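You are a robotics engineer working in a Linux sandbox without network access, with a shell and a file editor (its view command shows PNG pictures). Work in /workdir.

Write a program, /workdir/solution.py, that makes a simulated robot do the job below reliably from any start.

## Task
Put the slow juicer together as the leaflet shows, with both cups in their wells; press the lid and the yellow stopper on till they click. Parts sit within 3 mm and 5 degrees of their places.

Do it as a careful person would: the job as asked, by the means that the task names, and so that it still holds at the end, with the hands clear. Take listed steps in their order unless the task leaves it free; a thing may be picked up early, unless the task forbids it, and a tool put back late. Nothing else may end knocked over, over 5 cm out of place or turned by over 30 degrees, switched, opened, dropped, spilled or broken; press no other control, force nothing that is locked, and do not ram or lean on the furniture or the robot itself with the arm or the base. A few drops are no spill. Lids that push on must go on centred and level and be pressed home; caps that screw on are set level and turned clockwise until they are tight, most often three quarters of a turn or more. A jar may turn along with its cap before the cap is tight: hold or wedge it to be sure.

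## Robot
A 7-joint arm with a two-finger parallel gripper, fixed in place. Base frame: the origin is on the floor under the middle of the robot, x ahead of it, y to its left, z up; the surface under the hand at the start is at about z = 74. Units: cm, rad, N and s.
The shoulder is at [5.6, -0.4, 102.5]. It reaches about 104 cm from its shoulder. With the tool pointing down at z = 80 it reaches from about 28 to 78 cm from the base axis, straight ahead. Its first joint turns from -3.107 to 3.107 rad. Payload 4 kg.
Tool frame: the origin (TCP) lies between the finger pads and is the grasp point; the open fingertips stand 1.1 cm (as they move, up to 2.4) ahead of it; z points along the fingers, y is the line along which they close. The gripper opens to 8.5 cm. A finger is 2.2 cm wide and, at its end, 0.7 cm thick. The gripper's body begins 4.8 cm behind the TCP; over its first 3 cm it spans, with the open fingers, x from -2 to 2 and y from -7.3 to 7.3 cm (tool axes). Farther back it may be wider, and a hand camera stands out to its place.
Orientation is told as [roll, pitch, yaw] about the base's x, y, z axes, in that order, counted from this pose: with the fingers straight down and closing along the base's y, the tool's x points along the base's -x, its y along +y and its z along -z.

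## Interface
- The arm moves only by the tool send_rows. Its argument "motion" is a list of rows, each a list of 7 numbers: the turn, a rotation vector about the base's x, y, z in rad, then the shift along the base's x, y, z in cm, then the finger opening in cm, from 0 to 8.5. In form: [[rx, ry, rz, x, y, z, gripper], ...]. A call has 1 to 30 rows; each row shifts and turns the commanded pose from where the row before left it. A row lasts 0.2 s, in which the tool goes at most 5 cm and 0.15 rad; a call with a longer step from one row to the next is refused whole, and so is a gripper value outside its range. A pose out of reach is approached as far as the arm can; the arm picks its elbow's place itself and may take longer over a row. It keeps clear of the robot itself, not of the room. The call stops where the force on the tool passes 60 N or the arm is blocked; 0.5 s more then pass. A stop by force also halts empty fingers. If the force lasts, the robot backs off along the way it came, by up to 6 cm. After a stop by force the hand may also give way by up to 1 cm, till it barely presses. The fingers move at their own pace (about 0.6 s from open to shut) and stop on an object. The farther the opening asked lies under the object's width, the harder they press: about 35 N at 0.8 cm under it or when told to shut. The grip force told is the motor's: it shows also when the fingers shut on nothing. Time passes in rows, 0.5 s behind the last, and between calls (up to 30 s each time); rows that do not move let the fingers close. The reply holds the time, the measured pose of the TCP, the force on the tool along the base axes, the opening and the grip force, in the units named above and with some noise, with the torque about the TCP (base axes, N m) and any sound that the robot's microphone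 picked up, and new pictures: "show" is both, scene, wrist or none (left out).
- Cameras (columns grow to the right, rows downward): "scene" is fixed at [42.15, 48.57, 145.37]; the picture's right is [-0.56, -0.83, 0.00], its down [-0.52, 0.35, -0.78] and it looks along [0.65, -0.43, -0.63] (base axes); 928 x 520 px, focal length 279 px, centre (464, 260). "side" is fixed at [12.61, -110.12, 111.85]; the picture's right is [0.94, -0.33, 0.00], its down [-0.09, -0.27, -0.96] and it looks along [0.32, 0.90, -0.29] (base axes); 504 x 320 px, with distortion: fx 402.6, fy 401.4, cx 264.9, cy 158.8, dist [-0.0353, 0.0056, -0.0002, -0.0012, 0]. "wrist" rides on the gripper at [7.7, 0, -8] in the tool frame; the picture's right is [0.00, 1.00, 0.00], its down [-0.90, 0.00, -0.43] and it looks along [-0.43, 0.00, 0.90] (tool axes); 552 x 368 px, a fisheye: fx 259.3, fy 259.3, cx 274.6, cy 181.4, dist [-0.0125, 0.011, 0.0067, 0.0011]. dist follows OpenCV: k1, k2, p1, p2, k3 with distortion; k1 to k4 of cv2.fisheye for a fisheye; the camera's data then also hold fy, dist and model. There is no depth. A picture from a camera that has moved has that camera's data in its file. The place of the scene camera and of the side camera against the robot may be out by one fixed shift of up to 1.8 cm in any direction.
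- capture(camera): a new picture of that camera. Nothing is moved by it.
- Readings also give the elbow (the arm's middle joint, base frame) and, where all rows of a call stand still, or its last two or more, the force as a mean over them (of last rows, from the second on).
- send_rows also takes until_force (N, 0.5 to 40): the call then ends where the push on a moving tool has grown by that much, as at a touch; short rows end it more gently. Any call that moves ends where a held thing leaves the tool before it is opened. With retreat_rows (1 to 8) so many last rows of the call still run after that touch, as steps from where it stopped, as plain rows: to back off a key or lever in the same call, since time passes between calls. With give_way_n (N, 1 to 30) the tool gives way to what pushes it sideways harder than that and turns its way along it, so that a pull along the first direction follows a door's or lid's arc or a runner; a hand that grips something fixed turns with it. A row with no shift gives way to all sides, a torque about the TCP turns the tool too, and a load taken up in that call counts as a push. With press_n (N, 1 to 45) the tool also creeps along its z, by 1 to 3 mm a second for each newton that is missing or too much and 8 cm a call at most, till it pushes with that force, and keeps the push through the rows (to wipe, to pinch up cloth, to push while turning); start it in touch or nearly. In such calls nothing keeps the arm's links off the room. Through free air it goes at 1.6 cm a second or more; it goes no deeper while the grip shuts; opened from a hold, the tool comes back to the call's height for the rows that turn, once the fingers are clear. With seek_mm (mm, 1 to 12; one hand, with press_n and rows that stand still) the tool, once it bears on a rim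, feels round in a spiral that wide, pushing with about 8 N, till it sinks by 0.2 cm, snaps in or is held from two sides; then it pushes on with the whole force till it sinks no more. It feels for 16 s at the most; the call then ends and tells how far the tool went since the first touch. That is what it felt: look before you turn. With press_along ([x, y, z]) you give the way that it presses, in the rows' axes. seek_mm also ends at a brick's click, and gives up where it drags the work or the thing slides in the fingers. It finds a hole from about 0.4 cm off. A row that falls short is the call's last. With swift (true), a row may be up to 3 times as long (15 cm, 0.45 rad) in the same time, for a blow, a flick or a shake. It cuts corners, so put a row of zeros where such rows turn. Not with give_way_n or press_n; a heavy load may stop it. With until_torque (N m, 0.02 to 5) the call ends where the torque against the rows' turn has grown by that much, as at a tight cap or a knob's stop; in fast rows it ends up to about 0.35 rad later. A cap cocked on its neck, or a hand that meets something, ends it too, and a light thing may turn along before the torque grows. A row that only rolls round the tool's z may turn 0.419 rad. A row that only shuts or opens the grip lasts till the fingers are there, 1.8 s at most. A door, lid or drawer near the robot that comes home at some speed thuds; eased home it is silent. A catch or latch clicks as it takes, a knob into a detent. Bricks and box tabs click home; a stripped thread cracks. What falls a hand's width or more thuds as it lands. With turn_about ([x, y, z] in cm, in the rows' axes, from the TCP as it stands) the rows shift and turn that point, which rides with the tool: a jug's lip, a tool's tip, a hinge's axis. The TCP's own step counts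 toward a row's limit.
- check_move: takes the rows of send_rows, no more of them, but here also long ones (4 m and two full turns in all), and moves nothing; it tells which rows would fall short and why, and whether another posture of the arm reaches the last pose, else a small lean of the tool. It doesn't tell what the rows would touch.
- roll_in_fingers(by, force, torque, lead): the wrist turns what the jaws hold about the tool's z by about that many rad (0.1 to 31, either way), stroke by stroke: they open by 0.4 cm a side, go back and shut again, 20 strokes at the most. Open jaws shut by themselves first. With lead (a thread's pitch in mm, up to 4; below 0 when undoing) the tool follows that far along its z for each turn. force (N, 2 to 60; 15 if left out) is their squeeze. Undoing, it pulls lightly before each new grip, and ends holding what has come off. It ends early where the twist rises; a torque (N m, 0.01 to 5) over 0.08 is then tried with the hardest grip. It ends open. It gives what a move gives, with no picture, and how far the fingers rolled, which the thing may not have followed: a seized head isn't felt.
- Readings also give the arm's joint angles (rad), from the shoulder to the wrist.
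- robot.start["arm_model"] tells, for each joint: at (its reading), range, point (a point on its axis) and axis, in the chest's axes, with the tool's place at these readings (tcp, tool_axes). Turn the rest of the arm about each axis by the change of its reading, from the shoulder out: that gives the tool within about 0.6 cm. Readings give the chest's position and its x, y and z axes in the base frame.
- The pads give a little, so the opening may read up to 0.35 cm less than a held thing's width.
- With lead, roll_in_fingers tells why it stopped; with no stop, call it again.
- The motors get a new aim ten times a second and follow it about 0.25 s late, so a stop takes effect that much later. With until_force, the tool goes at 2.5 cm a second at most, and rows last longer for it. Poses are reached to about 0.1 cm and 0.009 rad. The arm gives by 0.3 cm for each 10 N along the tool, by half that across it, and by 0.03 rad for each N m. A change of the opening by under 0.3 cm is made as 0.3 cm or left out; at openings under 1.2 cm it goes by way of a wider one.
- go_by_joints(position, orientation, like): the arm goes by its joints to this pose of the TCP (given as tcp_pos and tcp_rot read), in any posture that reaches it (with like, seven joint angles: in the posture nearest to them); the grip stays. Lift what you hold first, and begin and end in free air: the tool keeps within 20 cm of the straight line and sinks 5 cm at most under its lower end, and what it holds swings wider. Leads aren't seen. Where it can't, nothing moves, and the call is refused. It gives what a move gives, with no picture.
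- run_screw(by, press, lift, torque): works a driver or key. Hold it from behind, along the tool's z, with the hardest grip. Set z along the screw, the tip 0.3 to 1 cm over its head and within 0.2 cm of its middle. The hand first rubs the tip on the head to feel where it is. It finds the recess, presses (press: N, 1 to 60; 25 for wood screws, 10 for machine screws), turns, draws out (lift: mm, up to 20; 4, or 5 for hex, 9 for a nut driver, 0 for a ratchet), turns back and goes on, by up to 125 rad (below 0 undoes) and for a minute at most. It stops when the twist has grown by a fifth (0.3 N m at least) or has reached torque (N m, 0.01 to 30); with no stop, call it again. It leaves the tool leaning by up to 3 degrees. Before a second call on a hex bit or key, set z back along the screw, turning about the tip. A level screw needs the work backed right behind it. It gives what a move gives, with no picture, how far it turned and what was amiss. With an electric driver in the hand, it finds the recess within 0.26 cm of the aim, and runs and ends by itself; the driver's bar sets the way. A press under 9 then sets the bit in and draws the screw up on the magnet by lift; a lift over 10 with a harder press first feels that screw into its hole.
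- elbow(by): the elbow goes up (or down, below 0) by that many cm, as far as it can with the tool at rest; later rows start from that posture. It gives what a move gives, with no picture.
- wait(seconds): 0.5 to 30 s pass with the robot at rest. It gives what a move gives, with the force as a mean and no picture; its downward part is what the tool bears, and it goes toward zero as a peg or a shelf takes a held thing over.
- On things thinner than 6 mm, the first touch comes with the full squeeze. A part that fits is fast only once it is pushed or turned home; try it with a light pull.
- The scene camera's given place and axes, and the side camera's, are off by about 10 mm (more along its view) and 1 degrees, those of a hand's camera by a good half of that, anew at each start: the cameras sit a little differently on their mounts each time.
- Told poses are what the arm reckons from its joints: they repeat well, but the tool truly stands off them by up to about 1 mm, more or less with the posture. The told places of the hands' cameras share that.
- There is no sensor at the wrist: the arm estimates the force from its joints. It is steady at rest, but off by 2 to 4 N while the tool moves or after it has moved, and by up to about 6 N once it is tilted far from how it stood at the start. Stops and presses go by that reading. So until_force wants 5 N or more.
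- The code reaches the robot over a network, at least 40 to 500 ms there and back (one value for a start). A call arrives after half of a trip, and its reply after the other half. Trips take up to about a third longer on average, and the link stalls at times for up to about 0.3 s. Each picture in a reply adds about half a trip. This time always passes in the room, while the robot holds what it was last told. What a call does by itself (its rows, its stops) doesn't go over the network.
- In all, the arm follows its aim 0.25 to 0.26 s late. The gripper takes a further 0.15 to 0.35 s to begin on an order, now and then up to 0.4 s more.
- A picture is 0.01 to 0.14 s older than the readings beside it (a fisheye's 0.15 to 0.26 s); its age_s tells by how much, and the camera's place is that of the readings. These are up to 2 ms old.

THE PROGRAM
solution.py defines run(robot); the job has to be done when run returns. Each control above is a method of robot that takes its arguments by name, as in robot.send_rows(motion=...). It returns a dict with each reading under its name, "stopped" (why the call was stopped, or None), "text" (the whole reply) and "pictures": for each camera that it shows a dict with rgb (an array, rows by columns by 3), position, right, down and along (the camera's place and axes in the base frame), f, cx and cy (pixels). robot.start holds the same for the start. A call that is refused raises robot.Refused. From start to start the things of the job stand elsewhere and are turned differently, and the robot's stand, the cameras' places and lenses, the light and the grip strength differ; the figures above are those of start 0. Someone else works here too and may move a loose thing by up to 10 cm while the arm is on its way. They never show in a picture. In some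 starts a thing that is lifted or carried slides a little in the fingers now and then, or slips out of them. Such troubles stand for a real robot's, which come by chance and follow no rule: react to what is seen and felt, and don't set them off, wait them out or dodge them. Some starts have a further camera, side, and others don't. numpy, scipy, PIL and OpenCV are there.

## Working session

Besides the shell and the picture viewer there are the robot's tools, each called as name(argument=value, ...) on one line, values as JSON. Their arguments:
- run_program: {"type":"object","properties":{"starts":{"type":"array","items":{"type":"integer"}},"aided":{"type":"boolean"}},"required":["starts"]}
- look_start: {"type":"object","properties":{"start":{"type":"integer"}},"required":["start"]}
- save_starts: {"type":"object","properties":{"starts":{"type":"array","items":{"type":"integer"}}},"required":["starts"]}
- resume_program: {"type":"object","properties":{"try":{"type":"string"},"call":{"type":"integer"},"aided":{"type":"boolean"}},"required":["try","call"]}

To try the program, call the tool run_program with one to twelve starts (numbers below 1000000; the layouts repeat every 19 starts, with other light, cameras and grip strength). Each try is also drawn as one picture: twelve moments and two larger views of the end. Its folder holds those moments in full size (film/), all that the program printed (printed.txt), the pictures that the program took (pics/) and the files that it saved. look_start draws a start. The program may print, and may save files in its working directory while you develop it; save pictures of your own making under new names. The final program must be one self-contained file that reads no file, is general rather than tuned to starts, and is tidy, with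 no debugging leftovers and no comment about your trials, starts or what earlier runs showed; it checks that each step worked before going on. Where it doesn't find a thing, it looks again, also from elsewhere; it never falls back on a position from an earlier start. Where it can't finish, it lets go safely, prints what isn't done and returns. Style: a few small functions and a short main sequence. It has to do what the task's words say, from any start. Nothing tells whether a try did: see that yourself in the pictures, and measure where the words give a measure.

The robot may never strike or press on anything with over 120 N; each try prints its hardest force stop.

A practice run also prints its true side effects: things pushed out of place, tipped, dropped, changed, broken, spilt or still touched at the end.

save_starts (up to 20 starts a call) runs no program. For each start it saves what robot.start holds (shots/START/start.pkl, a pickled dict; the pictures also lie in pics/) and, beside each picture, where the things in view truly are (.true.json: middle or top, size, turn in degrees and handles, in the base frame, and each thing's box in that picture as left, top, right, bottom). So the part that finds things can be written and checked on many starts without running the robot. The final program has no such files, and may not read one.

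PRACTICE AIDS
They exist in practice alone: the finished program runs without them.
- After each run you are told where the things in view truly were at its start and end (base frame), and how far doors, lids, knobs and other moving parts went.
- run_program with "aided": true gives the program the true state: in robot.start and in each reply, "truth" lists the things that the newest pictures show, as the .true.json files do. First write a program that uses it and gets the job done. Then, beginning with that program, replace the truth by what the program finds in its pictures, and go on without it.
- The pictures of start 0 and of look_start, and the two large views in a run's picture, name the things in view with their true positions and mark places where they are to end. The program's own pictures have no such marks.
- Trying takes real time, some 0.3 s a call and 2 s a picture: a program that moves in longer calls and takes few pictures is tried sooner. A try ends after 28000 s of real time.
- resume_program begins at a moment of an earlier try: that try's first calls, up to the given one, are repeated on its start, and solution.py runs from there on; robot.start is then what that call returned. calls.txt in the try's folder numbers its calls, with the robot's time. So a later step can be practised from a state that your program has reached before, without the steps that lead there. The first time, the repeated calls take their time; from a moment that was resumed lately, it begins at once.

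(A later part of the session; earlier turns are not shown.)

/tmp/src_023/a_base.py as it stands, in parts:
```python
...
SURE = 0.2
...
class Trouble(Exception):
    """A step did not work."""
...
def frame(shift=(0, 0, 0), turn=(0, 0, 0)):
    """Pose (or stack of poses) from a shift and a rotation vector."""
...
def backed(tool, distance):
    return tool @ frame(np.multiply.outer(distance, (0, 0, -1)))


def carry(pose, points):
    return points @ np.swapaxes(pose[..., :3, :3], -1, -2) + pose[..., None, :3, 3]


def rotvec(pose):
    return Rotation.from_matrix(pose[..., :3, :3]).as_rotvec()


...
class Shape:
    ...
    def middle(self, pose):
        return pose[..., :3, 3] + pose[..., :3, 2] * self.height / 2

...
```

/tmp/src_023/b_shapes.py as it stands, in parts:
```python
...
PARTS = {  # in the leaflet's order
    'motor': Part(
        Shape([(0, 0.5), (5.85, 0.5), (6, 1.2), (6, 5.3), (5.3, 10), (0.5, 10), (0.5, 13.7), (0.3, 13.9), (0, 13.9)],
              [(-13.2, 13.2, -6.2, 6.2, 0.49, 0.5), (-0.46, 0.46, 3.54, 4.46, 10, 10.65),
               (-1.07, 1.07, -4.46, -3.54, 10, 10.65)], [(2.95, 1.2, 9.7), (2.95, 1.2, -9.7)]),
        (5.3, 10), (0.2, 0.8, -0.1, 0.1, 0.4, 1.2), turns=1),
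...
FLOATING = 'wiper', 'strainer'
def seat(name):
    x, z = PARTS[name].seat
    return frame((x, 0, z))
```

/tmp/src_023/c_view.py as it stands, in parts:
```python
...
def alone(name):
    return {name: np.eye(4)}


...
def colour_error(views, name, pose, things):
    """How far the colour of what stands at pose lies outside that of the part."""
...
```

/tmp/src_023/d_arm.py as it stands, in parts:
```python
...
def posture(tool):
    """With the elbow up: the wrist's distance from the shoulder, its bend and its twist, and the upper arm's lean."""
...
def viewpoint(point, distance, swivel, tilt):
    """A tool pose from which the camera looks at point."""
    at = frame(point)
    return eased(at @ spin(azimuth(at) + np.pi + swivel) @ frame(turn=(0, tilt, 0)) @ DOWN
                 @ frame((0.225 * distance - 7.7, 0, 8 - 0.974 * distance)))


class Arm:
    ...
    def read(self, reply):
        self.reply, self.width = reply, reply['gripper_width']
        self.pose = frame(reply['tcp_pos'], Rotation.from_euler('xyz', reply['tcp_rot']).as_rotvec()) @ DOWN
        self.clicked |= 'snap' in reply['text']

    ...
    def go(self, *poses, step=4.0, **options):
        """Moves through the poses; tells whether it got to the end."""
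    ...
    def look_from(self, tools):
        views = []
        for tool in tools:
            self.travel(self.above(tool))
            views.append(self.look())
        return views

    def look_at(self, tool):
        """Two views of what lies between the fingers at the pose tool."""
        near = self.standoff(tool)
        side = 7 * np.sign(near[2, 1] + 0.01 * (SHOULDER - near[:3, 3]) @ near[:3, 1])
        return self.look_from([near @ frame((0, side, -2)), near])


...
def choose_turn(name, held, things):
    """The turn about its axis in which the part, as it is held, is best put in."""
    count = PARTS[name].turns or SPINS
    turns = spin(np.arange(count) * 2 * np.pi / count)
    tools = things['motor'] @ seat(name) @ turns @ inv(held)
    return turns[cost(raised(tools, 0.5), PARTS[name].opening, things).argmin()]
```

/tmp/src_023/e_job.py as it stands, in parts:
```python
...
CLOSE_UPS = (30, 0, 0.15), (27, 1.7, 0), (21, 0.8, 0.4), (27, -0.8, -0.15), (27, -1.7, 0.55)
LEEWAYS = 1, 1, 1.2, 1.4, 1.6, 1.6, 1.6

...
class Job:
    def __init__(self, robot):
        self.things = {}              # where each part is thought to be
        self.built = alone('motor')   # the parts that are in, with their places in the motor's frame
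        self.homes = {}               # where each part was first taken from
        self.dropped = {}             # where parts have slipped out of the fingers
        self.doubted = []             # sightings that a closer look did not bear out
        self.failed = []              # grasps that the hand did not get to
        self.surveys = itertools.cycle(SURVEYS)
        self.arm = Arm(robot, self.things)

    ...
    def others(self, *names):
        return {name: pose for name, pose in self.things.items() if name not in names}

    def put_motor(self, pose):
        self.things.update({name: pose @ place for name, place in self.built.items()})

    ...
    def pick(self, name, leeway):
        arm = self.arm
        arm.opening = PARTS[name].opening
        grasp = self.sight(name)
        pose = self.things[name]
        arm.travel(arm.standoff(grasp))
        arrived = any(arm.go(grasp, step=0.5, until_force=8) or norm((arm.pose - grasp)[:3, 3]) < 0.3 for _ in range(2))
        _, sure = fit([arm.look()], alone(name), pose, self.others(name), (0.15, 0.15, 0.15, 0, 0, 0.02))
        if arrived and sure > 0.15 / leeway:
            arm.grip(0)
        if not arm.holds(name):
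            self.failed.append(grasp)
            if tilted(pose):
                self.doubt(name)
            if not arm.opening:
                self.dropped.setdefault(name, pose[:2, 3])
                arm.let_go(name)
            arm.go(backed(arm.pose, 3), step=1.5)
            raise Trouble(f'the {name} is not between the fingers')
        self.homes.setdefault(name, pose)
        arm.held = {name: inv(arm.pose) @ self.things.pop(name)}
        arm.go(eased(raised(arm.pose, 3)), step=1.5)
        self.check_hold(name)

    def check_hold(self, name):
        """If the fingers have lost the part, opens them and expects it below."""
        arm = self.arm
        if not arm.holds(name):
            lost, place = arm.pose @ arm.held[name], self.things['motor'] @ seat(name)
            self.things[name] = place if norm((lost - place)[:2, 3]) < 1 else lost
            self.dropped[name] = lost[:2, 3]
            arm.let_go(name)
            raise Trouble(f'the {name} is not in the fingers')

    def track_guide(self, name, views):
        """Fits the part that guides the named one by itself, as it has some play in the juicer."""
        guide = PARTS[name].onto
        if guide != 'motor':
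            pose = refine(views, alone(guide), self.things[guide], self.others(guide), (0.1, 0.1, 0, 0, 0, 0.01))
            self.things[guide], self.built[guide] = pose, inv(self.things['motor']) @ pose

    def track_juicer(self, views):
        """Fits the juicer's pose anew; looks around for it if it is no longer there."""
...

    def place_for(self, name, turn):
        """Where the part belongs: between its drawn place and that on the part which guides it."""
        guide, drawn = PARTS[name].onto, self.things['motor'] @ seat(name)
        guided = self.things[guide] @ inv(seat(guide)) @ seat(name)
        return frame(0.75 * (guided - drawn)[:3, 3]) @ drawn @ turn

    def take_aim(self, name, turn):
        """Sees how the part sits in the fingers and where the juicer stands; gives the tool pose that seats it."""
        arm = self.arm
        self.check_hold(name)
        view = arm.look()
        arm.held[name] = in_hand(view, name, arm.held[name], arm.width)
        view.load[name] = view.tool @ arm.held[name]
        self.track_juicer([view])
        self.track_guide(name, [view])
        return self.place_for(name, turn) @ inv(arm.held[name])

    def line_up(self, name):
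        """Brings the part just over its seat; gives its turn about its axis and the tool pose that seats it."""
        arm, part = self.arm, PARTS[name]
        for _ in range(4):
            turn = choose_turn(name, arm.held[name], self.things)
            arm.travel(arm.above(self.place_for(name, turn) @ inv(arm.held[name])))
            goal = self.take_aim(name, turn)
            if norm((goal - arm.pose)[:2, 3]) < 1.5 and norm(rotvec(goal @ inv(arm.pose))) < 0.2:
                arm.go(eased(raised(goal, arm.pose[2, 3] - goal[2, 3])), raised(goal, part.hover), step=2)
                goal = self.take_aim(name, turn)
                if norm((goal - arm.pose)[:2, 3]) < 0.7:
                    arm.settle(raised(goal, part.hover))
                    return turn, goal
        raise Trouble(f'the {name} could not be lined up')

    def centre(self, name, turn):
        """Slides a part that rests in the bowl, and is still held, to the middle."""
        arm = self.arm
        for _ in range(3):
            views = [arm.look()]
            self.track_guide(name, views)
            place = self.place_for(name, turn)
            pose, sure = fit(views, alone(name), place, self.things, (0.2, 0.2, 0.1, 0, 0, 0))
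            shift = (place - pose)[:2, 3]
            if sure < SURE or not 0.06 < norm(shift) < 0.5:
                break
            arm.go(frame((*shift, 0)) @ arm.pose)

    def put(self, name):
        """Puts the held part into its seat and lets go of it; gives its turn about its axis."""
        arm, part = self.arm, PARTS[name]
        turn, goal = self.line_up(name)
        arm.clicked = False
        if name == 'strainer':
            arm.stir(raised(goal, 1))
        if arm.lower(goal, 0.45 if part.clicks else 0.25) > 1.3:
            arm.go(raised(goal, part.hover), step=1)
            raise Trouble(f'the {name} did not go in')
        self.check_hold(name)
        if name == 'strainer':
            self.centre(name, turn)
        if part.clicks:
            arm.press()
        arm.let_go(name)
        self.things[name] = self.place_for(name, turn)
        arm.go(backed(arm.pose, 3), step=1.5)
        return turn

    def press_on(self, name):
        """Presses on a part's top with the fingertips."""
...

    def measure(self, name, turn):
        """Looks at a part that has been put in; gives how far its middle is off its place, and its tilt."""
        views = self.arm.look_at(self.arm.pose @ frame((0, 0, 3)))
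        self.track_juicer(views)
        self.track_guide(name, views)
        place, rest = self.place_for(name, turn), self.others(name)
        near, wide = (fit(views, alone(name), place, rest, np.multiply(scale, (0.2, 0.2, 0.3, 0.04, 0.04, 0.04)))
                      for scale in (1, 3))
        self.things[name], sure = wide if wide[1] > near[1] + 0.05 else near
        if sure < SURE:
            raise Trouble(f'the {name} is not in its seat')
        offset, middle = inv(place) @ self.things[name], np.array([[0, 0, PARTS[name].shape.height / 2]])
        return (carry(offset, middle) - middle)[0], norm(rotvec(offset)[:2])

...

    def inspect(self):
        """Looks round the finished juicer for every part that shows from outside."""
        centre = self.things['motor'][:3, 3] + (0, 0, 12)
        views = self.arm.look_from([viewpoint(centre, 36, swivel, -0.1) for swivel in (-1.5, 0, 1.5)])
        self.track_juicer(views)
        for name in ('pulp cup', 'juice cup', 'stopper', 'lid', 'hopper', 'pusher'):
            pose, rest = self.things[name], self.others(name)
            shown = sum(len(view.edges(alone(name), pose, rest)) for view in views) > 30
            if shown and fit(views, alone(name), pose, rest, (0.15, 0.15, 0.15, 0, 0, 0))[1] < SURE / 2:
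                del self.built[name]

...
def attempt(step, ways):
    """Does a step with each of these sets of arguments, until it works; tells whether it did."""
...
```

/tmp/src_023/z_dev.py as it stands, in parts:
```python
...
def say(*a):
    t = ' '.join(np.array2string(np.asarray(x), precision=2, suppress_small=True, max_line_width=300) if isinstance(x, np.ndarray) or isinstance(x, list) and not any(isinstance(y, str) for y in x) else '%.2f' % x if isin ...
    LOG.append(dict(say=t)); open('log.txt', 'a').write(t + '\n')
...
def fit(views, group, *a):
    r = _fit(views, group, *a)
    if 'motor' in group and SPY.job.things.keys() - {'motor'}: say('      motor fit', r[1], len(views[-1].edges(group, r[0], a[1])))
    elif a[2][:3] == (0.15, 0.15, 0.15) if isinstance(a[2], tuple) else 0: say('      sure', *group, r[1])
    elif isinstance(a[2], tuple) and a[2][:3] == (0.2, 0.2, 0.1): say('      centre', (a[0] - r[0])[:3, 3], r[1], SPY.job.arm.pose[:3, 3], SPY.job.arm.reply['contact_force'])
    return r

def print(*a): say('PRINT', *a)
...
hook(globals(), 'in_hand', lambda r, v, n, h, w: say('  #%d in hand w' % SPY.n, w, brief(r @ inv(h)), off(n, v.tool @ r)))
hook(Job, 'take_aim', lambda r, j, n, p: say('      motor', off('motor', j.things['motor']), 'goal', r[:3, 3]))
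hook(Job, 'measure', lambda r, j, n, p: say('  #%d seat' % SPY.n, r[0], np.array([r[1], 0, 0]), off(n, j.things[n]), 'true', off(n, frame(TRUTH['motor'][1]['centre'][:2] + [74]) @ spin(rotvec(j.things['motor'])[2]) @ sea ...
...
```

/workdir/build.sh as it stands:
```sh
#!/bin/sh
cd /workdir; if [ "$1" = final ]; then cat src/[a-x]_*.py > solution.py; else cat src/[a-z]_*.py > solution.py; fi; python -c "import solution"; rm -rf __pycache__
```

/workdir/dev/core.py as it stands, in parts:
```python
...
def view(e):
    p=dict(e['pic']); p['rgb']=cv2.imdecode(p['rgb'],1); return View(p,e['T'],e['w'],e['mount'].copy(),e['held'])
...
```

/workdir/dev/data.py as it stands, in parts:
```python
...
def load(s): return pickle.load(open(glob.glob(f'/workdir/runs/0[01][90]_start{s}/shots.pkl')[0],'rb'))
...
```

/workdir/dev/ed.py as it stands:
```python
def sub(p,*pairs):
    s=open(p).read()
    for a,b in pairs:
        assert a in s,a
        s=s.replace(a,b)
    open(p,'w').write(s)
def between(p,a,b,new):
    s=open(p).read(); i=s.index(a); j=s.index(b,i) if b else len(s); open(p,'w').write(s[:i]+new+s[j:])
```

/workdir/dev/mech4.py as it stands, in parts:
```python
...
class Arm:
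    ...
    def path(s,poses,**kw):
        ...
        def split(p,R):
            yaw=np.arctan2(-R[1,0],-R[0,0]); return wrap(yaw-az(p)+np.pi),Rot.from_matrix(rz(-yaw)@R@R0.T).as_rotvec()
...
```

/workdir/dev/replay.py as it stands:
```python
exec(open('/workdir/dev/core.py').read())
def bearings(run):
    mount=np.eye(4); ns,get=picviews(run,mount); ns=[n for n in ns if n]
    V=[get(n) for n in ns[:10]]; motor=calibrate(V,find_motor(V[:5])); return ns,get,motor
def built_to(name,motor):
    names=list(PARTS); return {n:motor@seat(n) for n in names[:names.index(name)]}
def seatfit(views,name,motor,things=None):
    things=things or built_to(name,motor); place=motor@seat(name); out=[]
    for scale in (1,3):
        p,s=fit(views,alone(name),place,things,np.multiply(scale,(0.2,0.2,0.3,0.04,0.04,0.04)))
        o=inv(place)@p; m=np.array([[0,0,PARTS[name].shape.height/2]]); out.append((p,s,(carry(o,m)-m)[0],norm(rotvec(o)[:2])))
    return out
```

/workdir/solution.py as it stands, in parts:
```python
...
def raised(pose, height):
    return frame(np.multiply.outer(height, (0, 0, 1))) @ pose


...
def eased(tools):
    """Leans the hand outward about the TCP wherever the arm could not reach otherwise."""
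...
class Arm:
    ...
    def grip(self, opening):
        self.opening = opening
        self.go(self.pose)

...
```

```bash
cd /workdir; cat > /tmp/e.py <<'E'
exec(open('/workdir/dev/ed.py').read())
p='src/e_job.py'
sub(p,("""        self.homes = {}               # where each part was first taken from
""","""        self.homes = {}               # where each part was first taken from
        self.turns = {}               # how each part is turned about its axis to go in
        self.in_seat = None           # the part that lies in its seat, but is not yet known to sit right
"""),
("""        self.homes.setdefault(name, pose)
""","""        self.homes.setdefault(name, pose)
        self.in_seat = None
"""),
("""            lost, place = arm.pose @ arm.held[name], self.things['motor'] @ seat(name)
            self.things[name] = place if norm((lost - place)[:2, 3]) < 1 else lost
            self.dropped[name] = lost[:2, 3]
""","""            lost = arm.pose @ arm.held[name]
            self.things[name], self.dropped[name] = lost, lost[:2, 3]
            if name in self.turns and norm((lost - self.place_for(name))[:2, 3]) < 1:
                self.things[name], self.in_seat = self.place_for(name), name
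"""),
("def place_for(self, name, turn):","def place_for(self, name):"),("@ drawn @ turn\n","@ drawn @ self.turns[name]\n"),
("def take_aim(self, name, turn):","def take_aim(self, name):"),
("gives its turn about its axis and the tool pose","gives the tool pose"),
("            turn = choose_turn(","            self.turns[name] = choose_turn("),
("return turn, goal","return goal"),("def centre(self, name, turn):","def centre(self, name):"),
('''lets go of it; gives its turn about its axis."""''','''lets go of it."""'''),
("turn, goal = self.line_up(name)\n        arm.clicked = False","arm.clicked = False\n        goal = self.line_up(name)"),
("self.centre(name, turn)","self.centre(name)"),
("""        self.things[name] = self.place_for(name, turn)
        arm.go(backed(arm.pose, 3), step=1.5)
        return turn
""","""        self.things[name], self.in_seat = self.place_for(name), name
        arm.go(backed(arm.pose, 3), step=1.5)
"""))
between(p,'    def measure(self','    def inspect(','''    def measure(self, name, views):
        """How far the middle of a part that has been put in is off its place, and its tilt."""
        self.track_juicer(views)
        self.track_guide(name, views)
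        place, rest = self.place_for(name), self.others(name)
        near, wide = (fit(views, alone(name), place, rest, np.multiply(scale, (0.2, 0.2, 0.3, 0.04, 0.04, 0.04)))
                      for scale in (1, 3))
        pose, sure = wide if wide[1] > near[1] + 0.05 else near
        if sure - colour_error(views, name, pose, rest) < SURE:
            raise Trouble(f'the {name} is not seen in its seat')
        self.things[name], offset = pose, inv(place) @ pose
        return PARTS[name].shape.middle(offset) - PARTS[name].shape.middle(np.eye(4)), norm(rotvec(offset)[:2])

    def check_seat(self, name, views, leeway):
        """Counts a part as built in if it has clicked home, or sits level, centred and all the way down."""
        arm, part = self.arm, PARTS[name]
        shift, tilt = self.measure(name, views)
        if part.clicks:
            if not arm.clicked and norm(shift[:2]) < 0.4 and tilt < 0.2:
                self.press_on(name)
            if not arm.clicked:
                raise Trouble(f'the {name} did not click')
        elif max(norm(shift[:2]), shift[2] - 0.03, 5 * tilt) > leeway * part.play:
            raise Trouble(f'the {name} does not seem to sit right')
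        self.built[name] = inv(self.things['motor']) @ self.place_for(name) @ frame((*shift[:2], 0))
        self.put_motor(self.things['motor'])

    def install(self, name, leeway):
        """Takes a part, puts it in and checks it. One that lies in its seat is first looked at from all round."""
        arm = self.arm
        if self.in_seat == name:
            top = self.place_for(name)[:3, 3] + (0, 0, PARTS[name].shape.height)
            views = arm.look_from([viewpoint(top, *way) for way in SECOND_LOOKS])
            if attempt(self.check_seat, [(name, views, leeway)]):
                return
        if arm.held:
            self.check_hold(name)
        else:
            self.pick(name, leeway)
        self.put(name)
        self.check_seat(name, arm.look_at(arm.pose @ frame((0, 0, 3))), leeway)

''')
s=open(p).read().replace("place_for(name, turn)","place_for(name)").replace("take_aim(name, turn)","take_aim(name)")
s=s.replace("LEEWAYS =","SECOND_LOOKS = (22, -1.5, 0.3), (22, 0, 0.4), (22, 0, -0.2), (22, 1.5, 0.3)\nLEEWAYS =",1)
open(p,'w').write(s)
sub('src/z_dev.py',("lambda r, j, n, p: say('      motor'","lambda r, j, n: say('      motor'"))
E
python /tmp/e.py; ./build.sh; grep -n "turn\b" src/e_job.py | grep -v return
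cat > /tmp/t9.py <<'E'
exec(open('/workdir/dev/core.py').read())
for xy in ((36,-24),(59,25),(40,25),(53.5,37.7),(46,-13)):
  for n in ('pulp cup','auger','pusher'):
    top=np.r_[xy,74]+seat(n)[:3,3]+(0,0,PARTS[n].shape.height)
    print(xy,n,*[np.r_[viewpoint(top,*w)[2,3],viewpoint(top,*w)[2,2],posture(viewpoint(top,*w))[:3]].round(1) for w in SECOND_LOOKS])
E
python /tmp/t9.py
```

```text
80:                self.things[name], sure = locate(views, name, best_turn(views, name, pose, rest), rest, 0.4)
178:            self.turns[name] = choose_turn(name, arm.held[name], self.things)
(36, -24) pulp cup [94.8 -1.  40.6  1.1 -2.2] [94.1 -0.9 23.3  0.5 -0. ] [96.5 -1.  44.8  1.2  0. ] [94.8 -1.  40.6  1.1  2.2]
(36, -24) auger [104.7  -1.   51.5   1.4  -2. ] [104.   -0.9  35.3   0.8   0. ] [106.4  -1.   56.2   1.6   0. ] [104.7  -1.   51.5   1.4   2. ]
(36, -24) pusher [113.1  -1.   57.1   1.6  -1.9] [112.4  -0.9  42.7   1.1   0. ] [114.8  -1.   61.7   1.9   0. ] [113.1  -1.   57.1   1.6   1.9]
(59, 25) pulp cup [94.8 -1.  55.8  1.2 -1.9] [94.1 -0.9 36.3  0.4 -0. ] [96.5 -1.  61.2  1.5  0. ] [94.8 -1.  55.8  1.2  1.9]
(59, 25) auger [104.7  -1.   67.6   1.6  -1.8] [104.   -0.9  49.1   0.8   0. ] [106.4  -1.   71.3   1.9   0. ] [104.7  -1.   67.6   1.6   1.8]
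(59, 25) pusher [113.1  -1.   71.4   1.9  -1.7] [112.4  -0.9  54.6   1.1   0. ] [114.8  -1.   71.3   1.9   0. ] [113.1  -1.   71.4   1.9   1.7]
(40, 25) pulp cup [94.8 -1.  43.2  1.1 -2.1] [94.1 -0.9 25.1  0.4  0. ] [96.5 -1.  47.7  1.3  0. ] [94.8 -1.  43.2  1.1  2.1]
(40, 25) auger [104.7  -1.   54.3   1.4  -1.9] [104.   -0.9  37.5   0.8  -0. ] [106.4  -1.   59.3   1.6   0. ] [104.7  -1.   54.3   1.4   1.9]
(40, 25) pusher [113.1  -1.   59.6   1.7  -1.9] [112.4  -0.9  44.5   1.1  -0. ] [114.8  -1.   64.5   1.9   0. ] [113.1  -1.   59.6   1.7   1.9]
(53.5, 37.7) pulp cup [94.8 -1.  58.8  1.3 -1.9] [94.1 -0.9 39.1  0.4 -0. ] [96.5 -1.  64.3  1.6  0. ] [94.8 -1.  58.8  1.3  1.9]
(53.5, 37.7) auger [104.7  -1.   69.3   1.7  -1.7] [104.   -0.9  50.7   0.8  -0. ] [106.4  -1.   71.5   1.9   0. ] [104.7  -1.   69.3   1.7   1.7]
(53.5, 37.7) pusher [113.1  -1.   71.6   1.9  -1.7] [112.4  -0.9  56.1   1.1  -0. ] [114.8  -1.   71.9   1.9   0. ] [113.1  -1.   71.6   1.9   1.7]
(46, -13) pulp cup [94.8 -1.  41.7  1.1 -2.1] [94.1 -0.9 24.1  0.5 -0. ] [96.5 -1.  46.1  1.2  0. ] [94.8 -1.  41.7  1.1  2.1]
(46, -13) auger [104.7  -1.   54.2   1.4  -1.9] [104.   -0.9  37.4   0.8  -0. ] [106.4  -1.   59.2   1.6   0. ] [104.7  -1.   54.2   1.4   1.9]
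(46, -13) pusher [113.1  -1.   59.5   1.7  -1.9] [112.4  -0.9  44.4   1.1  -0. ] [114.8  -1.   64.4   1.9   0. ] [113.1  -1.   59.5   1.7   1.9]
```

```bash
cd /workdir; sed -i 's/^SECOND_LOOKS = .*/SECOND_LOOKS = (24, -1.5, 0.2), (24, 0, -0.1), (24, 1.5, 0.2)/' src/e_job.py; ./build.sh; cat > /tmp/t8.py <<'E'
exec(open('/workdir/dev/replay.py').read())
import os
R={}
for d in sorted(glob.glob('/workdir/runs/01[2-9]_start*')+glob.glob('/workdir/runs/02[0-2]_start*')):
    if not os.path.exists(d+'/log.pkl'): continue
    L=pickle.load(open(d+'/log.pkl','rb')); name=None
    for i,e in enumerate(L):
        s=e.get('say','')
        if s.startswith('== '): name=s.split('sight ')[1].split(' err')[0].split(' posture')[0].strip()
        if ' seat ' in s and s.startswith('  #'):
            caps=[x for x in L[:i] if 'pic' in x][-2:]; th=dict(caps[-1]['things'])
            if name not in th: continue
            V=[view(c) for c in caps]; p=th.pop(name)
            R.setdefault(name,[]).append(colour_error(V,name,p,th))
for n,a in R.items(): print(n,len(a),np.sort(a)[::-1][:6])
ns,get,motor=bearings('024_start2089')
print(colour_error([get(249,5),get(251,5)],'auger',motor@seat('auger'),built_to('auger',motor)))
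E
OMP_NUM_THREADS=1 python /tmp/t8.py
```

```text
pulp cup 55 [0. 0. 0. 0. 0. 0.]
juice cup 54 [0.2  0.1  0.06 0.05 0.05 0.04]
bowl 55 [0. 0. 0. 0. 0. 0.]
stopper 52 [0.38 0.37 0.   0.   0.   0.  ]
seal 50 [0. 0. 0. 0. 0. 0.]
wiper 49 [0. 0. 0. 0. 0. 0.]
strainer 53 [0.36 0.36 0.26 0.17 0.14 0.11]
auger 47 [0.06 0.05 0.03 0.03 0.02 0.01]
lid 45 [0. 0. 0. 0. 0. 0.]
hopper 44 [0. 0. 0. 0. 0. 0.]
pusher 39 [0.19 0.18 0.16 0.15 0.14 0.12]
0.002471002936363237
```

```bash
cd /workdir; sed -i 's/if sure - colour_error(views, name, pose, rest) < SURE:/if sure - min(colour_error(views, name, pose, rest), 0.15) < SURE:/' src/e_job.py; ./build.sh; cat > dev/fault4.py <<'E'


# ---- injected faults: first verdict always negative; sometimes a slip at the hover
SEEN, DROPPED = set(), set()
_check = Job.check_seat
def check_seat(j, name, views, leeway):
    if name not in SEEN and len(views) == 2:
        SEEN.add(name); j.measure(name, views); raise Trouble('FAULT verdict ' + name)
    _check(j, name, views, leeway)
Job.check_seat = check_seat
_line = Job.line_up
def line_up(j, name):
    goal = _line(j, name)
    if name not in DROPPED and np.random.rand() < .35:
        a = j.arm; say('FAULT slip over seat', name); SEEN.add(name)
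        a.grip(min(PARTS[name].width + 0.9, 8.5)); a.go(eased(raised(a.pose, 4))); a.grip(0); DROPPED.add(name); j.check_hold(name)
    DROPPED.add(name)
    return goal
Job.line_up = line_up
E
cat dev/fault4.py >> solution.py; python -c "import solution"
```

```text
(no output)
```

run_program(starts=[2089,84,81], aided=true)

```text
start 2089: the program ran to its end; ended at 954 s after 461 calls; force stops 0; side effects: none; picture: runs/025_start2089/film.png
truly, at the start (base frame, cm): juicer motor middle [40.5, 25.4, 80.9], turned 51.0 degrees; juice cup middle [62.4, -8.3, 78.4], turned -51.0 degrees; pulp cup middle [2.8, 51.6, 78.0], turned -152.0 degrees; juicer bowl middle [29.3, 55.9, 77.4], turned -40.0 degrees; seal ring middle [56.6, 12.1, 74.9], turned -51.0 degrees; wiper frame middle [28.2, 39.9, 77.3], turned -40.0 degrees; strainer middle [68.3, 20.7, 77.8], turned 98.0 degrees; auger middle [62.3, 5.2, 78.1], turned -51.0 degrees; hopper middle [18.4, 50.0, 76.2], turned -40.0 degrees; pusher middle [55.1, 0.6, 78.5], turned -51.0 degrees; juicer lid middle [75.6, 6.3, 78.3], turned -51.0 degrees; spout stopper middle [50.0, 6.8, 75.4], turned -51.0 degrees; teal draining tray middle [25.3, 47.5, 74.6], turned -40.0 degrees
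truly, at the end (base frame, cm): juicer motor middle [40.5, 25.4, 80.9], turned 51.0 degrees; juice cup middle [46.5, 32.9, 78.8], turned -8.0 degrees; pulp cup middle [34.3, 17.9, 78.8], turned 140.0 degrees; juicer bowl middle [40.5, 25.6, 87.0], turned 51.0 degrees; seal ring middle [40.4, 25.4, 85.8], turned -24.0 degrees; wiper frame middle [40.5, 25.4, 88.2], turned -37.0 degrees; strainer middle [40.6, 25.4, 88.7], turned 102.0 degrees; auger middle [40.5, 25.4, 89.0], turned -59.0 degrees; hopper middle [40.4, 25.4, 97.3], turned -33.0 degrees; pusher middle [40.4, 25.4, 97.0], turned -9.0 degrees; juicer lid middle [40.4, 25.4, 93.0], turned -12.0 degrees; spout stopper middle [45.4, 31.5, 87.6], turned -84.0 degrees; blue draining tray middle [65.2, 6.3, 74.6], turned -51.0 degrees

start 84: the program ran to its end; ended at 976 s after 424 calls; force stops 0; side effects: none; picture: runs/025_start84/film.png
truly, at the start (base frame, cm): juicer motor middle [59.1, 25.2, 80.9], turned -141.0 degrees; juice cup middle [75.7, -14.4, 78.4], turned -54.0 degrees; pulp cup middle [21.8, 59.1, 78.0], turned -58.0 degrees; juicer bowl middle [39.0, 51.2, 77.4], turned -45.0 degrees; seal ring middle [71.0, 6.3, 74.9], turned -54.0 degrees; wiper frame middle [34.8, 34.2, 77.3], turned 58.0 degrees; strainer middle [82.8, 11.3, 77.8], turned -54.0 degrees; auger middle [76.3, -0.9, 78.1], turned -54.0 degrees; hopper middle [25.2, 44.6, 76.2], turned 89.0 degrees; pusher middle [68.9, -5.2, 78.5], turned -54.0 degrees; juicer lid middle [89.6, -0.5, 78.3], turned -54.0 degrees; spout stopper middle [64.1, 1.3, 75.4], turned -54.0 degrees; teal draining tray middle [34.3, 43.2, 74.6], turned -45.0 degrees
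truly, at the end (base frame, cm): juicer motor middle [59.1, 25.2, 80.9], turned -141.0 degrees; juice cup middle [51.5, 19.1, 78.8], turned -3.0 degrees; pulp cup middle [66.7, 31.3, 78.8], turned -104.0 degrees; juicer bowl middle [58.9, 25.1, 87.0], turned -141.0 degrees; seal ring middle [59.1, 25.2, 85.8], turned 30.0 degrees; wiper frame middle [59.0, 25.3, 88.2], turned 43.0 degrees; strainer middle [59.0, 25.2, 88.7], turned -46.0 degrees; auger middle [59.1, 25.1, 89.0], turned -29.0 degrees; hopper middle [59.1, 25.2, 97.3], turned -13.0 degrees; pusher middle [59.0, 25.2, 97.0], turned -45.0 degrees; juicer lid middle [59.0, 25.2, 93.0], turned -29.0 degrees; spout stopper middle [52.9, 20.2, 87.6], turned -29.0 degrees

start 81: the program ran to its end; ended at 596 s after 222 calls; force stops 0; side effects: none; picture: runs/025_start81/film.png
truly, at the start (base frame, cm): juicer motor middle [35.9, -24.5, 80.9], turned 19.0 degrees; juice cup middle [30.5, -68.2, 78.4], turned -89.0 degrees; pulp cup middle [35.3, 23.6, 78.0], turned -3.0 degrees; juicer bowl middle [50.6, 8.9, 77.4], turned -87.0 degrees; seal ring middle [38.8, -48.7, 74.9], turned -89.0 degrees; wiper frame middle [36.4, -1.5, 77.3], turned -15.0 degrees; strainer middle [50.8, -48.6, 77.8], turned 23.0 degrees; auger middle [38.9, -57.7, 78.1], turned -89.0 degrees; hopper middle [33.7, 13.1, 76.2], turned 81.0 degrees; pusher middle [30.4, -56.7, 78.5], turned -89.0 degrees; juicer lid middle [50.0, -65.0, 78.3], turned -89.0 degrees; spout stopper middle [30.3, -48.7, 75.4], turned -89.0 degrees; teal draining tray middle [41.7, 6.1, 74.6], turned -87.0 degrees
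truly, at the end (base frame, cm): juicer motor middle [35.9, -24.5, 80.9], turned 19.0 degrees; juice cup middle [45.1, -21.4, 78.8], turned -31.0 degrees; pulp cup middle [26.7, -27.6, 78.8], turned -60.0 degrees; juicer bowl middle [40.2, -27.7, 86.8], turned 36.0 degrees; seal ring middle [38.8, -48.7, 74.9], turned -89.0 degrees; wiper frame middle [36.4, -1.5, 77.3], turned -15.0 degrees; strainer middle [50.8, -48.6, 77.8], turned 23.0 degrees; auger middle [38.9, -57.7, 78.1], turned -89.0 degrees; hopper middle [33.7, 13.1, 76.2], turned 81.0 degrees; pusher middle [30.4, -56.7, 78.5], turned -89.0 degrees; juicer lid middle [50.0, -65.0, 78.3], turned -89.0 degrees; spout stopper middle [30.3, -48.8, 75.4], turned -89.0 degrees; teal draining tray middle [41.7, 6.1, 74.6], turned -87.0 degrees; blue shorts middle [76.1, 22.8, 77.3], its own corners (two of the hem, then the upper outer ends) [[77.1, 27.4, 74.1], [64.2, 26.5, 74.1], [64.3, 16.0, 74.6], [79.1, 13.5, 74.2]], the middle of its top edge [68.5, 20.8, 74.1], 18% lying open
```

```bash
cd /workdir; for r in 2089 84 81; do echo "## $r"; grep "PRINT\|FAULT slip\|Error" runs/025_start$r/log.txt | sed 's/PRINT Trouble: //; s/FAULT verdict/V/; s/FAULT //' | tr '\n' ' '; echo; done; echo; grep -h " seat " runs/025_start2089/log.txt | grep -v FAULT | cut -c1-110 | head -30
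```

```text
## 2089
V pulp cup. V juice cup. V bowl. V stopper. V seal. the wiper is not between the fingers. slip over seat wiper the wiper is not in the fingers. V strainer. the strainer does not seem to sit right. the strainer is not between the fingers. the strainer does not seem to sit right. the strainer does not seem to sit right. the strainer does not seem to sit right. V auger. slip over seat lid the lid is not in the fingers. V hopper. slip over seat pusher the pusher is not in the fingers. PRINT The juicer is put together. 
## 84
slip over seat pulp cup the pulp cup is not in the fingers. the juice cup is not between the fingers. V juice cup. V bowl. slip over seat stopper the stopper is not in the fingers. the stopper did not click. V seal. slip over seat wiper the wiper is not in the fingers. V strainer. V auger. slip over seat lid the lid is not in the fingers. V hopper. V pusher. the pusher does not seem to sit right. PRINT The juicer is put together. 
## 81
slip over seat pulp cup the pulp cup is not in the fingers. the juice cup is not between the fingers. V juice cup. slip over seat bowl the bowl is not in the fingers. the bowl is not seen in its seat. the bowl was not found. the bowl is not seen in its seat. the bowl was not found. the bowl is not seen in its seat. the bowl was not found. the bowl is not seen in its seat. the bowl was not found. the bowl is not seen in its seat. the bowl was not found. the bowl is not seen in its seat. the bowl was not found. PRINT Not in place: bowl, stopper, seal, wiper, strainer, auger, lid, hopper, pusher. 

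  #44 seat [-0.07  0.01 -0.13] [0.01 0.   0.  ] err [ 0.03  0.01 -0.23] tilt 1/0 true err [ 0.09 -0.04  0.  ] 
  #50 seat [-0.1  -0.08 -0.43] [0.02 0.   0.  ] err [-0.12  0.02 -0.44] tilt 1/0 true err [ 0.09 -0.03  0.  ] 
  #72 seat [-0.01  0.02  0.08] [0. 0. 0.] err [0.09 0.03 0.05] tilt 0/0 true err [0.12 0.02 0.  ] tilt 0/0
  #80 seat [-0.09  0.03  0.08] [0. 0. 0.] err [0.   0.05 0.12] tilt 0/0 true err [0.1  0.04 0.  ] tilt 0/0
  #102 seat [ 0.02  0.05 -0.06] [0. 0. 0.] err [-0.03  0.03 -0.1 ] tilt 0/0 true err [ 0.13 -0.04  0.  ] tilt 
  #108 seat [ 0.01  0.09 -0.09] [0. 0. 0.] err [-0.04  0.05 -0.06] tilt 0/0 true err [ 0.13 -0.04  0.  ] tilt 
  #139 seat [-0.05 -0.11 -0.03] [0.01 0.   0.  ] err [-0.03 -0.04 -0.02] tilt 1/0 true err [0.12 0.01 0.  ] ti
  #146 seat [-0.04 -0.16  0.12] [0.01 0.   0.  ] err [-0.05 -0.03  0.11] tilt 1/0 true err [0.09 0.03 0.  ] ti
  #172 seat [-0.07  0.06 -0.07] [0.01 0.   0.  ] err [-0.01  0.03 -0.1 ] tilt 1/0 true err [0.2  0.   0.03] ti
  #178 seat [-0.09  0.01 -0.2 ] [0.01 0.   0.  ] err [-0.03  0.   -0.21] tilt 1/0 true err [0.2  0.   0.03] ti
  #216 seat [ 0.06 -0.08 -0.3 ] [0.01 0.   0.  ] err [-0.04  0.04 -0.21] tilt 1/0 true err [ 0.1 -0.1  0. ] ti
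  #245 seat [ 0.13 -0.17 -0.2 ] [0. 0. 0.] err [ 0.01 -0.05 -0.06] tilt 0/0 true err [-0.1   0.1   0.05] tilt 
  #252 seat [ 0.16 -0.05  0.61] [0. 0. 0.] err [-0.07  0.15  0.82] tilt 0/0 true err [-0.1   0.1   0.05] tilt 
  #269 seat [ 0.42 -0.13 -0.23] [0.03 0.   0.  ] err [0.02 0.05 0.01] tilt 2/0 true err [-0.3   0.    0.05] ti
  #297 seat [ 0.18 -0.05 -0.23] [0.01 0.   0.  ] err [-0.07  0.   -0.13] tilt 1/0 true err [-0.2   0.    0.05]
  #303 seat [ 0.29 -0.07 -0.33] [0.03 0.   0.  ] err [ 0.02  0.03 -0.15] tilt 2/0 true err [-0.2   0.    0.05]
  #333 seat [ 0.16 -0.05 -0.17] [0. 0. 0.] err [ 0.03 -0.04 -0.09] tilt 0/0 true err [-0.1   0.    0.05] tilt 
  #358 seat [0.07 0.06 0.12] [0.06 0.   0.  ] err [0.   0.04 0.1 ] tilt 3/0 true err [0.   0.   0.01] tilt 0/0
  #365 seat [ 0.04 -0.01 -0.35] [0.02 0.   0.  ] err [-0.03  0.03 -0.21] tilt 1/0 true err [0.   0.   0.01] ti
  #390 seat [-0.02  0.07 -0.07] [0. 0. 0.] err [0.   0.03 0.02] tilt 0/0 true err [ 0.1  0.  -0.1] tilt 0/0
  #422 seat [ 0.03  0.07 -0.04] [0.01 0.   0.  ] err [ 0.03  0.07 -0.01] tilt 1/0 true err [0.1 0.  0. ] tilt 
  #428 seat [-0.03  0.04 -0.35] [0.01 0.   0.  ] err [-0.02  0.04 -0.27] tilt 1/0 true err [0.1 0.  0. ] tilt 
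  #453 seat [-0.12 -0.13 -0.15] [0.02 0.   0.  ] err [-0.01 -0.14 -0.03] tilt 1/0 true err [0.1 0.  0. ] tilt 
```

```bash
cd /workdir; cat > /tmp/t8.py <<'E'
exec(open('/workdir/dev/replay.py').read())
for w in SECOND_LOOKS+((36,0,-.1),(24,1.5,-.2)):
    T=viewpoint(np.array([50,0,90.]),*w); d=carry(T,np.array([[7.7,0,-8]]))[0]-(50,0,90); print(w,d)
R={}
for d in sorted(glob.glob('/workdir/runs/018_start*')+glob.glob('/workdir/runs/022_start7[12]')):
    L=pickle.load(open(d+'/log.pkl','rb')); caps=[x for x in L if 'pic' in x][-3:]; V=[view(c) for c in caps]; th=caps[-1]['things']
    firm={n:p for n,p in caps[-1]['built'].items() if n not in FLOATING}
    motor,_=fit(V,firm,th['motor'],{},(0.15,0.15,0.05,0,0,0.01))
    for n in ('pulp cup','juice cup','stopper','hopper','pusher'):
        r=seatfit(V,n,motor,{k:motor@seat(k) for k in th if k!=n}); p,su,sh,ti=r[1] if r[1][1]>r[0][1]+.05 else r[0]
        R.setdefault(n,[]).append(sh[2])
for n,a in R.items(): print(n,np.array(a))
E
OMP_NUM_THREADS=1 python /tmp/t8.py
```

```text
(24, -1.5, 0.2) [ 0.05 -0.65 23.98]
(24, 0, -0.1) [ 7.71 -0.   22.72]
(24, 1.5, 0.2) [ 0.05  0.65 23.98]
(36, 0, -0.1) [11.41 -0.   34.25]
(24, 1.5, -0.2) [ 0.7   9.91 21.84]
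pulp cup [-0.19 -0.09 -0.11 -0.03 -0.03 -0.37 -0.06  0.01]
juice cup [-0.04 -0.08 -0.21  0.17  0.09  0.09 -0.03 -0.19]
stopper [0.07 0.09 0.09 0.03 0.11 0.09 0.04 0.03]
hopper [-0.09 -0.09 -0.12 -0.08 -0.13 -0.12 -0.1  -0.13]
pusher [0.04 0.03 0.04 0.04 0.05 0.05 0.03 0.06]
```

```bash
cd /workdir; python - <<'E'
exec(open('/workdir/dev/ed.py').read())
sub('src/e_job.py',("SECOND_LOOKS = (24, -1.5, 0.2), (24, 0, -0.1), (24, 1.5, 0.2)\n",""),
("[viewpoint(top, *way) for way in SECOND_LOOKS]","[viewpoint(top, 25, swivel, -0.2) for swivel in (-1.5, 0, 1.5)]"))
E
./build.sh; sed 's/np.random.rand() < .35/False/' dev/fault4.py >> solution.py; python -c "import solution"
```

```text
(no output)
```

run_program(starts=[2089,3090], aided=true)

```text
start 2089: the program ran to its end; ended at 848 s after 420 calls; force stops 0; side effects: none; picture: runs/026_start2089/film.png
truly, at the start (base frame, cm): juicer motor middle [40.5, 25.4, 80.9], turned 51.0 degrees; juice cup middle [62.4, -8.3, 78.4], turned -51.0 degrees; pulp cup middle [2.8, 51.6, 78.0], turned -152.0 degrees; juicer bowl middle [29.3, 55.9, 77.4], turned -40.0 degrees; seal ring middle [56.6, 12.1, 74.9], turned -51.0 degrees; wiper frame middle [28.2, 39.9, 77.3], turned -40.0 degrees; strainer middle [68.3, 20.7, 77.8], turned 98.0 degrees; auger middle [62.3, 5.2, 78.1], turned -51.0 degrees; hopper middle [18.4, 50.0, 76.2], turned -40.0 degrees; pusher middle [55.1, 0.6, 78.5], turned -51.0 degrees; juicer lid middle [75.6, 6.3, 78.3], turned -51.0 degrees; spout stopper middle [50.0, 6.8, 75.4], turned -51.0 degrees; teal draining tray middle [25.3, 47.5, 74.6], turned -40.0 degrees
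truly, at the end (base frame, cm): juicer motor middle [40.5, 25.4, 80.9], turned 51.0 degrees; juice cup middle [46.5, 32.9, 78.8], turned -7.0 degrees; pulp cup middle [34.3, 17.9, 78.8], turned 144.0 degrees; juicer bowl middle [40.7, 25.5, 87.0], turned 51.0 degrees; seal ring middle [40.5, 25.4, 85.8], turned -9.0 degrees; wiper frame middle [40.6, 25.4, 88.2], turned -37.0 degrees; strainer middle [40.5, 25.4, 88.7], turned 85.0 degrees; auger middle [40.5, 25.4, 89.0], turned -23.0 degrees; hopper middle [40.6, 25.3, 97.3], turned -121.0 degrees; pusher middle [40.6, 25.4, 97.0], turned -14.0 degrees; juicer lid middle [40.6, 25.3, 93.0], turned -17.0 degrees; spout stopper middle [45.6, 31.5, 87.6], turned -89.0 degrees; blue draining tray middle [65.2, 6.3, 74.6], turned -51.0 degrees

start 3090: the program ran to its end; ended at 784 s after 373 calls; force stops 0; side effects: none; picture: runs/026_start3090/film.png
truly, at the start (base frame, cm): juicer motor middle [53.5, 37.7, 80.9], turned 22.0 degrees; juice cup middle [74.9, -7.3, 78.4], turned -46.0 degrees; pulp cup middle [15.9, 52.4, 78.4], turned -45.0 degrees; juicer bowl middle [35.5, 61.8, 77.4], turned -45.0 degrees; seal ring middle [67.5, 12.6, 74.9], turned -46.0 degrees; wiper frame middle [30.4, 43.7, 77.3], turned -81.0 degrees; strainer middle [80.8, 20.9, 77.8], turned -127.0 degrees; auger middle [73.7, 6.1, 78.1], turned -46.0 degrees; hopper middle [24.0, 57.0, 76.2], turned -45.0 degrees; pusher middle [66.9, 0.9, 78.5], turned -46.0 degrees; juicer lid middle [86.8, 8.4, 78.3], turned -46.0 degrees; spout stopper middle [61.4, 6.7, 75.4], turned -46.0 degrees
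truly, at the end (base frame, cm): juicer motor middle [53.5, 37.7, 80.9], turned 22.0 degrees; juice cup middle [62.4, 41.3, 78.8], turned -2.0 degrees; pulp cup middle [44.5, 34.1, 78.8], turned -76.0 degrees; juicer bowl middle [53.7, 37.7, 87.0], turned 22.0 degrees; seal ring middle [53.5, 37.6, 85.8], turned -16.0 degrees; wiper frame middle [53.5, 37.7, 88.2], turned -67.0 degrees; strainer middle [53.5, 37.7, 88.7], turned -112.0 degrees; auger middle [53.4, 37.7, 89.0], turned -16.0 degrees; hopper middle [53.4, 37.7, 97.3], turned -17.0 degrees; pusher middle [53.5, 37.7, 97.0], turned -9.0 degrees; juicer lid middle [53.5, 37.7, 93.0], turned -14.0 degrees; spout stopper middle [60.8, 40.6, 87.6], turned -32.0 degrees; blue draining tray middle [76.6, 7.5, 74.6], turned -46.0 degrees
```

```bash
cd /workdir; for r in 2089 3090; do echo "## $r"; grep "PRINT\|Error" runs/026_start$r/log.txt | grep -v FAULT | sed 's/PRINT Trouble: //' | tr '\n' ' '; echo; grep -h " seat " runs/026_start$r/log.txt | sed 's/ *#[0-9]* seat//; s/ 0\. *0\. *\] err/] err/; s/ tilt.*//' | paste - - | cut -c1-150; done
```

```text
## 2089
the strainer does not seem to sit right. the arm was stopped on its way: stopped in row 4: the held thing left the tool; the commanded pose is now the measured one. the lid is not in the fingers. PRINT The juicer is put together. 
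 [-0.14 -0.   -0.02] [0.01] err [-0.03  0.08 -0.13]	 [-0.04  0.07 -0.02] [0.01] err [ 0.04  0.03 -0.11]
 [-0.04  0.    0.06] [0.01] err [ 0.03  0.02 -0.04]	 [-0.03  0.02  0.04] [0.] err [ 0.01  0.04 -0.09]
 [ 0.05  0.02 -0.06] [0.01] err [ 0.03  0.03 -0.16]	 [0.07 0.09 0.02] [0.] err [-0.02  0.04 -0.05]
 [-0.03 -0.02  0.13] [0.01] err [-0.01  0.14  0.13]	 [ 0.   -0.11  0.07] [0.03] err [-0.02 -0.01  0.07]
 [0.09 0.02 0.05] [0.01] err [ 0.04  0.03 -0.04]	 [ 0.06 -0.01  0.03] [0.] err [-0.01  0.03 -0.05]
 [-0.01 -0.   -0.06] [0.01] err [-0.04 -0.05 -0.24]	 [-0.   -0.04 -0.11] [0.02] err [-0.03 -0.01 -0.15]
 [ 0.16 -0.06 -0.05] [0.] err [ 0.03 -0.02 -0.13]	 [ 0.17 -0.06 -0.09] [0.] err [-0.01  0.01 -0.11]
 [-0.04  0.01 -0.04] [0.01] err [-0.04  0.   -0.14]	 [0.07 0.03 0.33] [0.06] err [0.13 0.03 0.2 ]
 [0.01 0.1  0.11] [0.02] err [-0.01  0.09  0.06]	 [ 0.06  0.03 -0.05] [0.01] err [-0.03  0.01 -0.09]
 [ 0.09 -0.03 -0.01] [0.] err [-0.06 -0.01  0.  ]	 [-0.01  0.01 -0.02] [0.] err [-0.01  0.14 -0.07]
 [ 0.06  0.03 -0.17] [0.02] err [-0.05 -0.   -0.12]	 [-0.01 -0.    0.09] [0.03] err [-0.07 -0.03  0.03]
 [0.09 0.06 0.16] [0.01] err [-0.04  0.09  0.13]	
## 3090
PRINT The juicer is put together. 
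 [ 0.07 -0.01 -0.04] [0.01] err [-0.01 -0.03  0.02]	 [ 0.11 -0.01 -0.15] [0.01] err [ 0.03 -0.04 -0.06]
 [-0.05  0.03 -0.01] [0.] err [0.04 0.02 0.08]	 [-0.02  0.02 -0.02] [0.01] err [0.05 0.05 0.04]
 [ 0.09 -0.02 -0.14] [0.] err [ 0.01 -0.06 -0.03]	 [ 0.11  0.03 -0.06] [0.] err [-0.01 -0.01  0.04]
 [-0.09 -0.05  0.04] [0.01] err [ 0.02 -0.06  0.19]	 [-0.09 -0.03  0.07] [0.01] err [-0.05 -0.04  0.15]
 [ 0.02 -0.05  0.08] [0.02] err [0.07 0.02 0.16]	 [-0.   -0.05  0.02] [0.01] err [0.02 0.02 0.09]
 [ 0.04 -0.04 -0.09] [0.] err [ 0.01 -0.04  0.  ]	 [ 0.09 -0.03 -0.11] [0.] err [-0.01 -0.02  0.01]
 [ 0.03 -0.02 -0.18] [0.01] err [ 0.   -0.01  0.05]	 [ 0.02  0.02 -0.17] [0.] err [0.   0.02 0.01]
 [0.   0.18 0.15] [0.03] err [0.   0.14 0.29]	 [ 0.03  0.02 -0.07] [0.03] err [0.09 0.03 0.09]
 [ 0.06 -0.02 -0.1 ] [0.] err [ 0.02 -0.04  0.08]	 [ 0.04  0.09 -0.12] [0.] err [ 0.   -0.05  0.06]
 [-0.05  0.08  0.  ] [0.] err [0.01 0.02 0.08]	 [-0.07  0.07 -0.1 ] [0.01] err [-0.02  0.02  0.  ]
 [-0.04  0.    0.04] [0.01] err [-0.06 -0.04  0.06]	 [-0.01 -0.01  0.15] [0.01] err [-0.03 -0.04  0.2 ]
```

```bash
cd /workdir; ./build.sh final; wc -l solution.py; grep -c "say(\|pickle\|open(\|truth\|FAULT" solution.py; awk 'length>120' solution.py; cp solution.py /tmp/final_v3.py; cp -r src /tmp/src_027; md5sum solution.py
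```

```text
1142 solution.py
0
139b4aecf1579c45bc318af08b1688c7  solution.py
```

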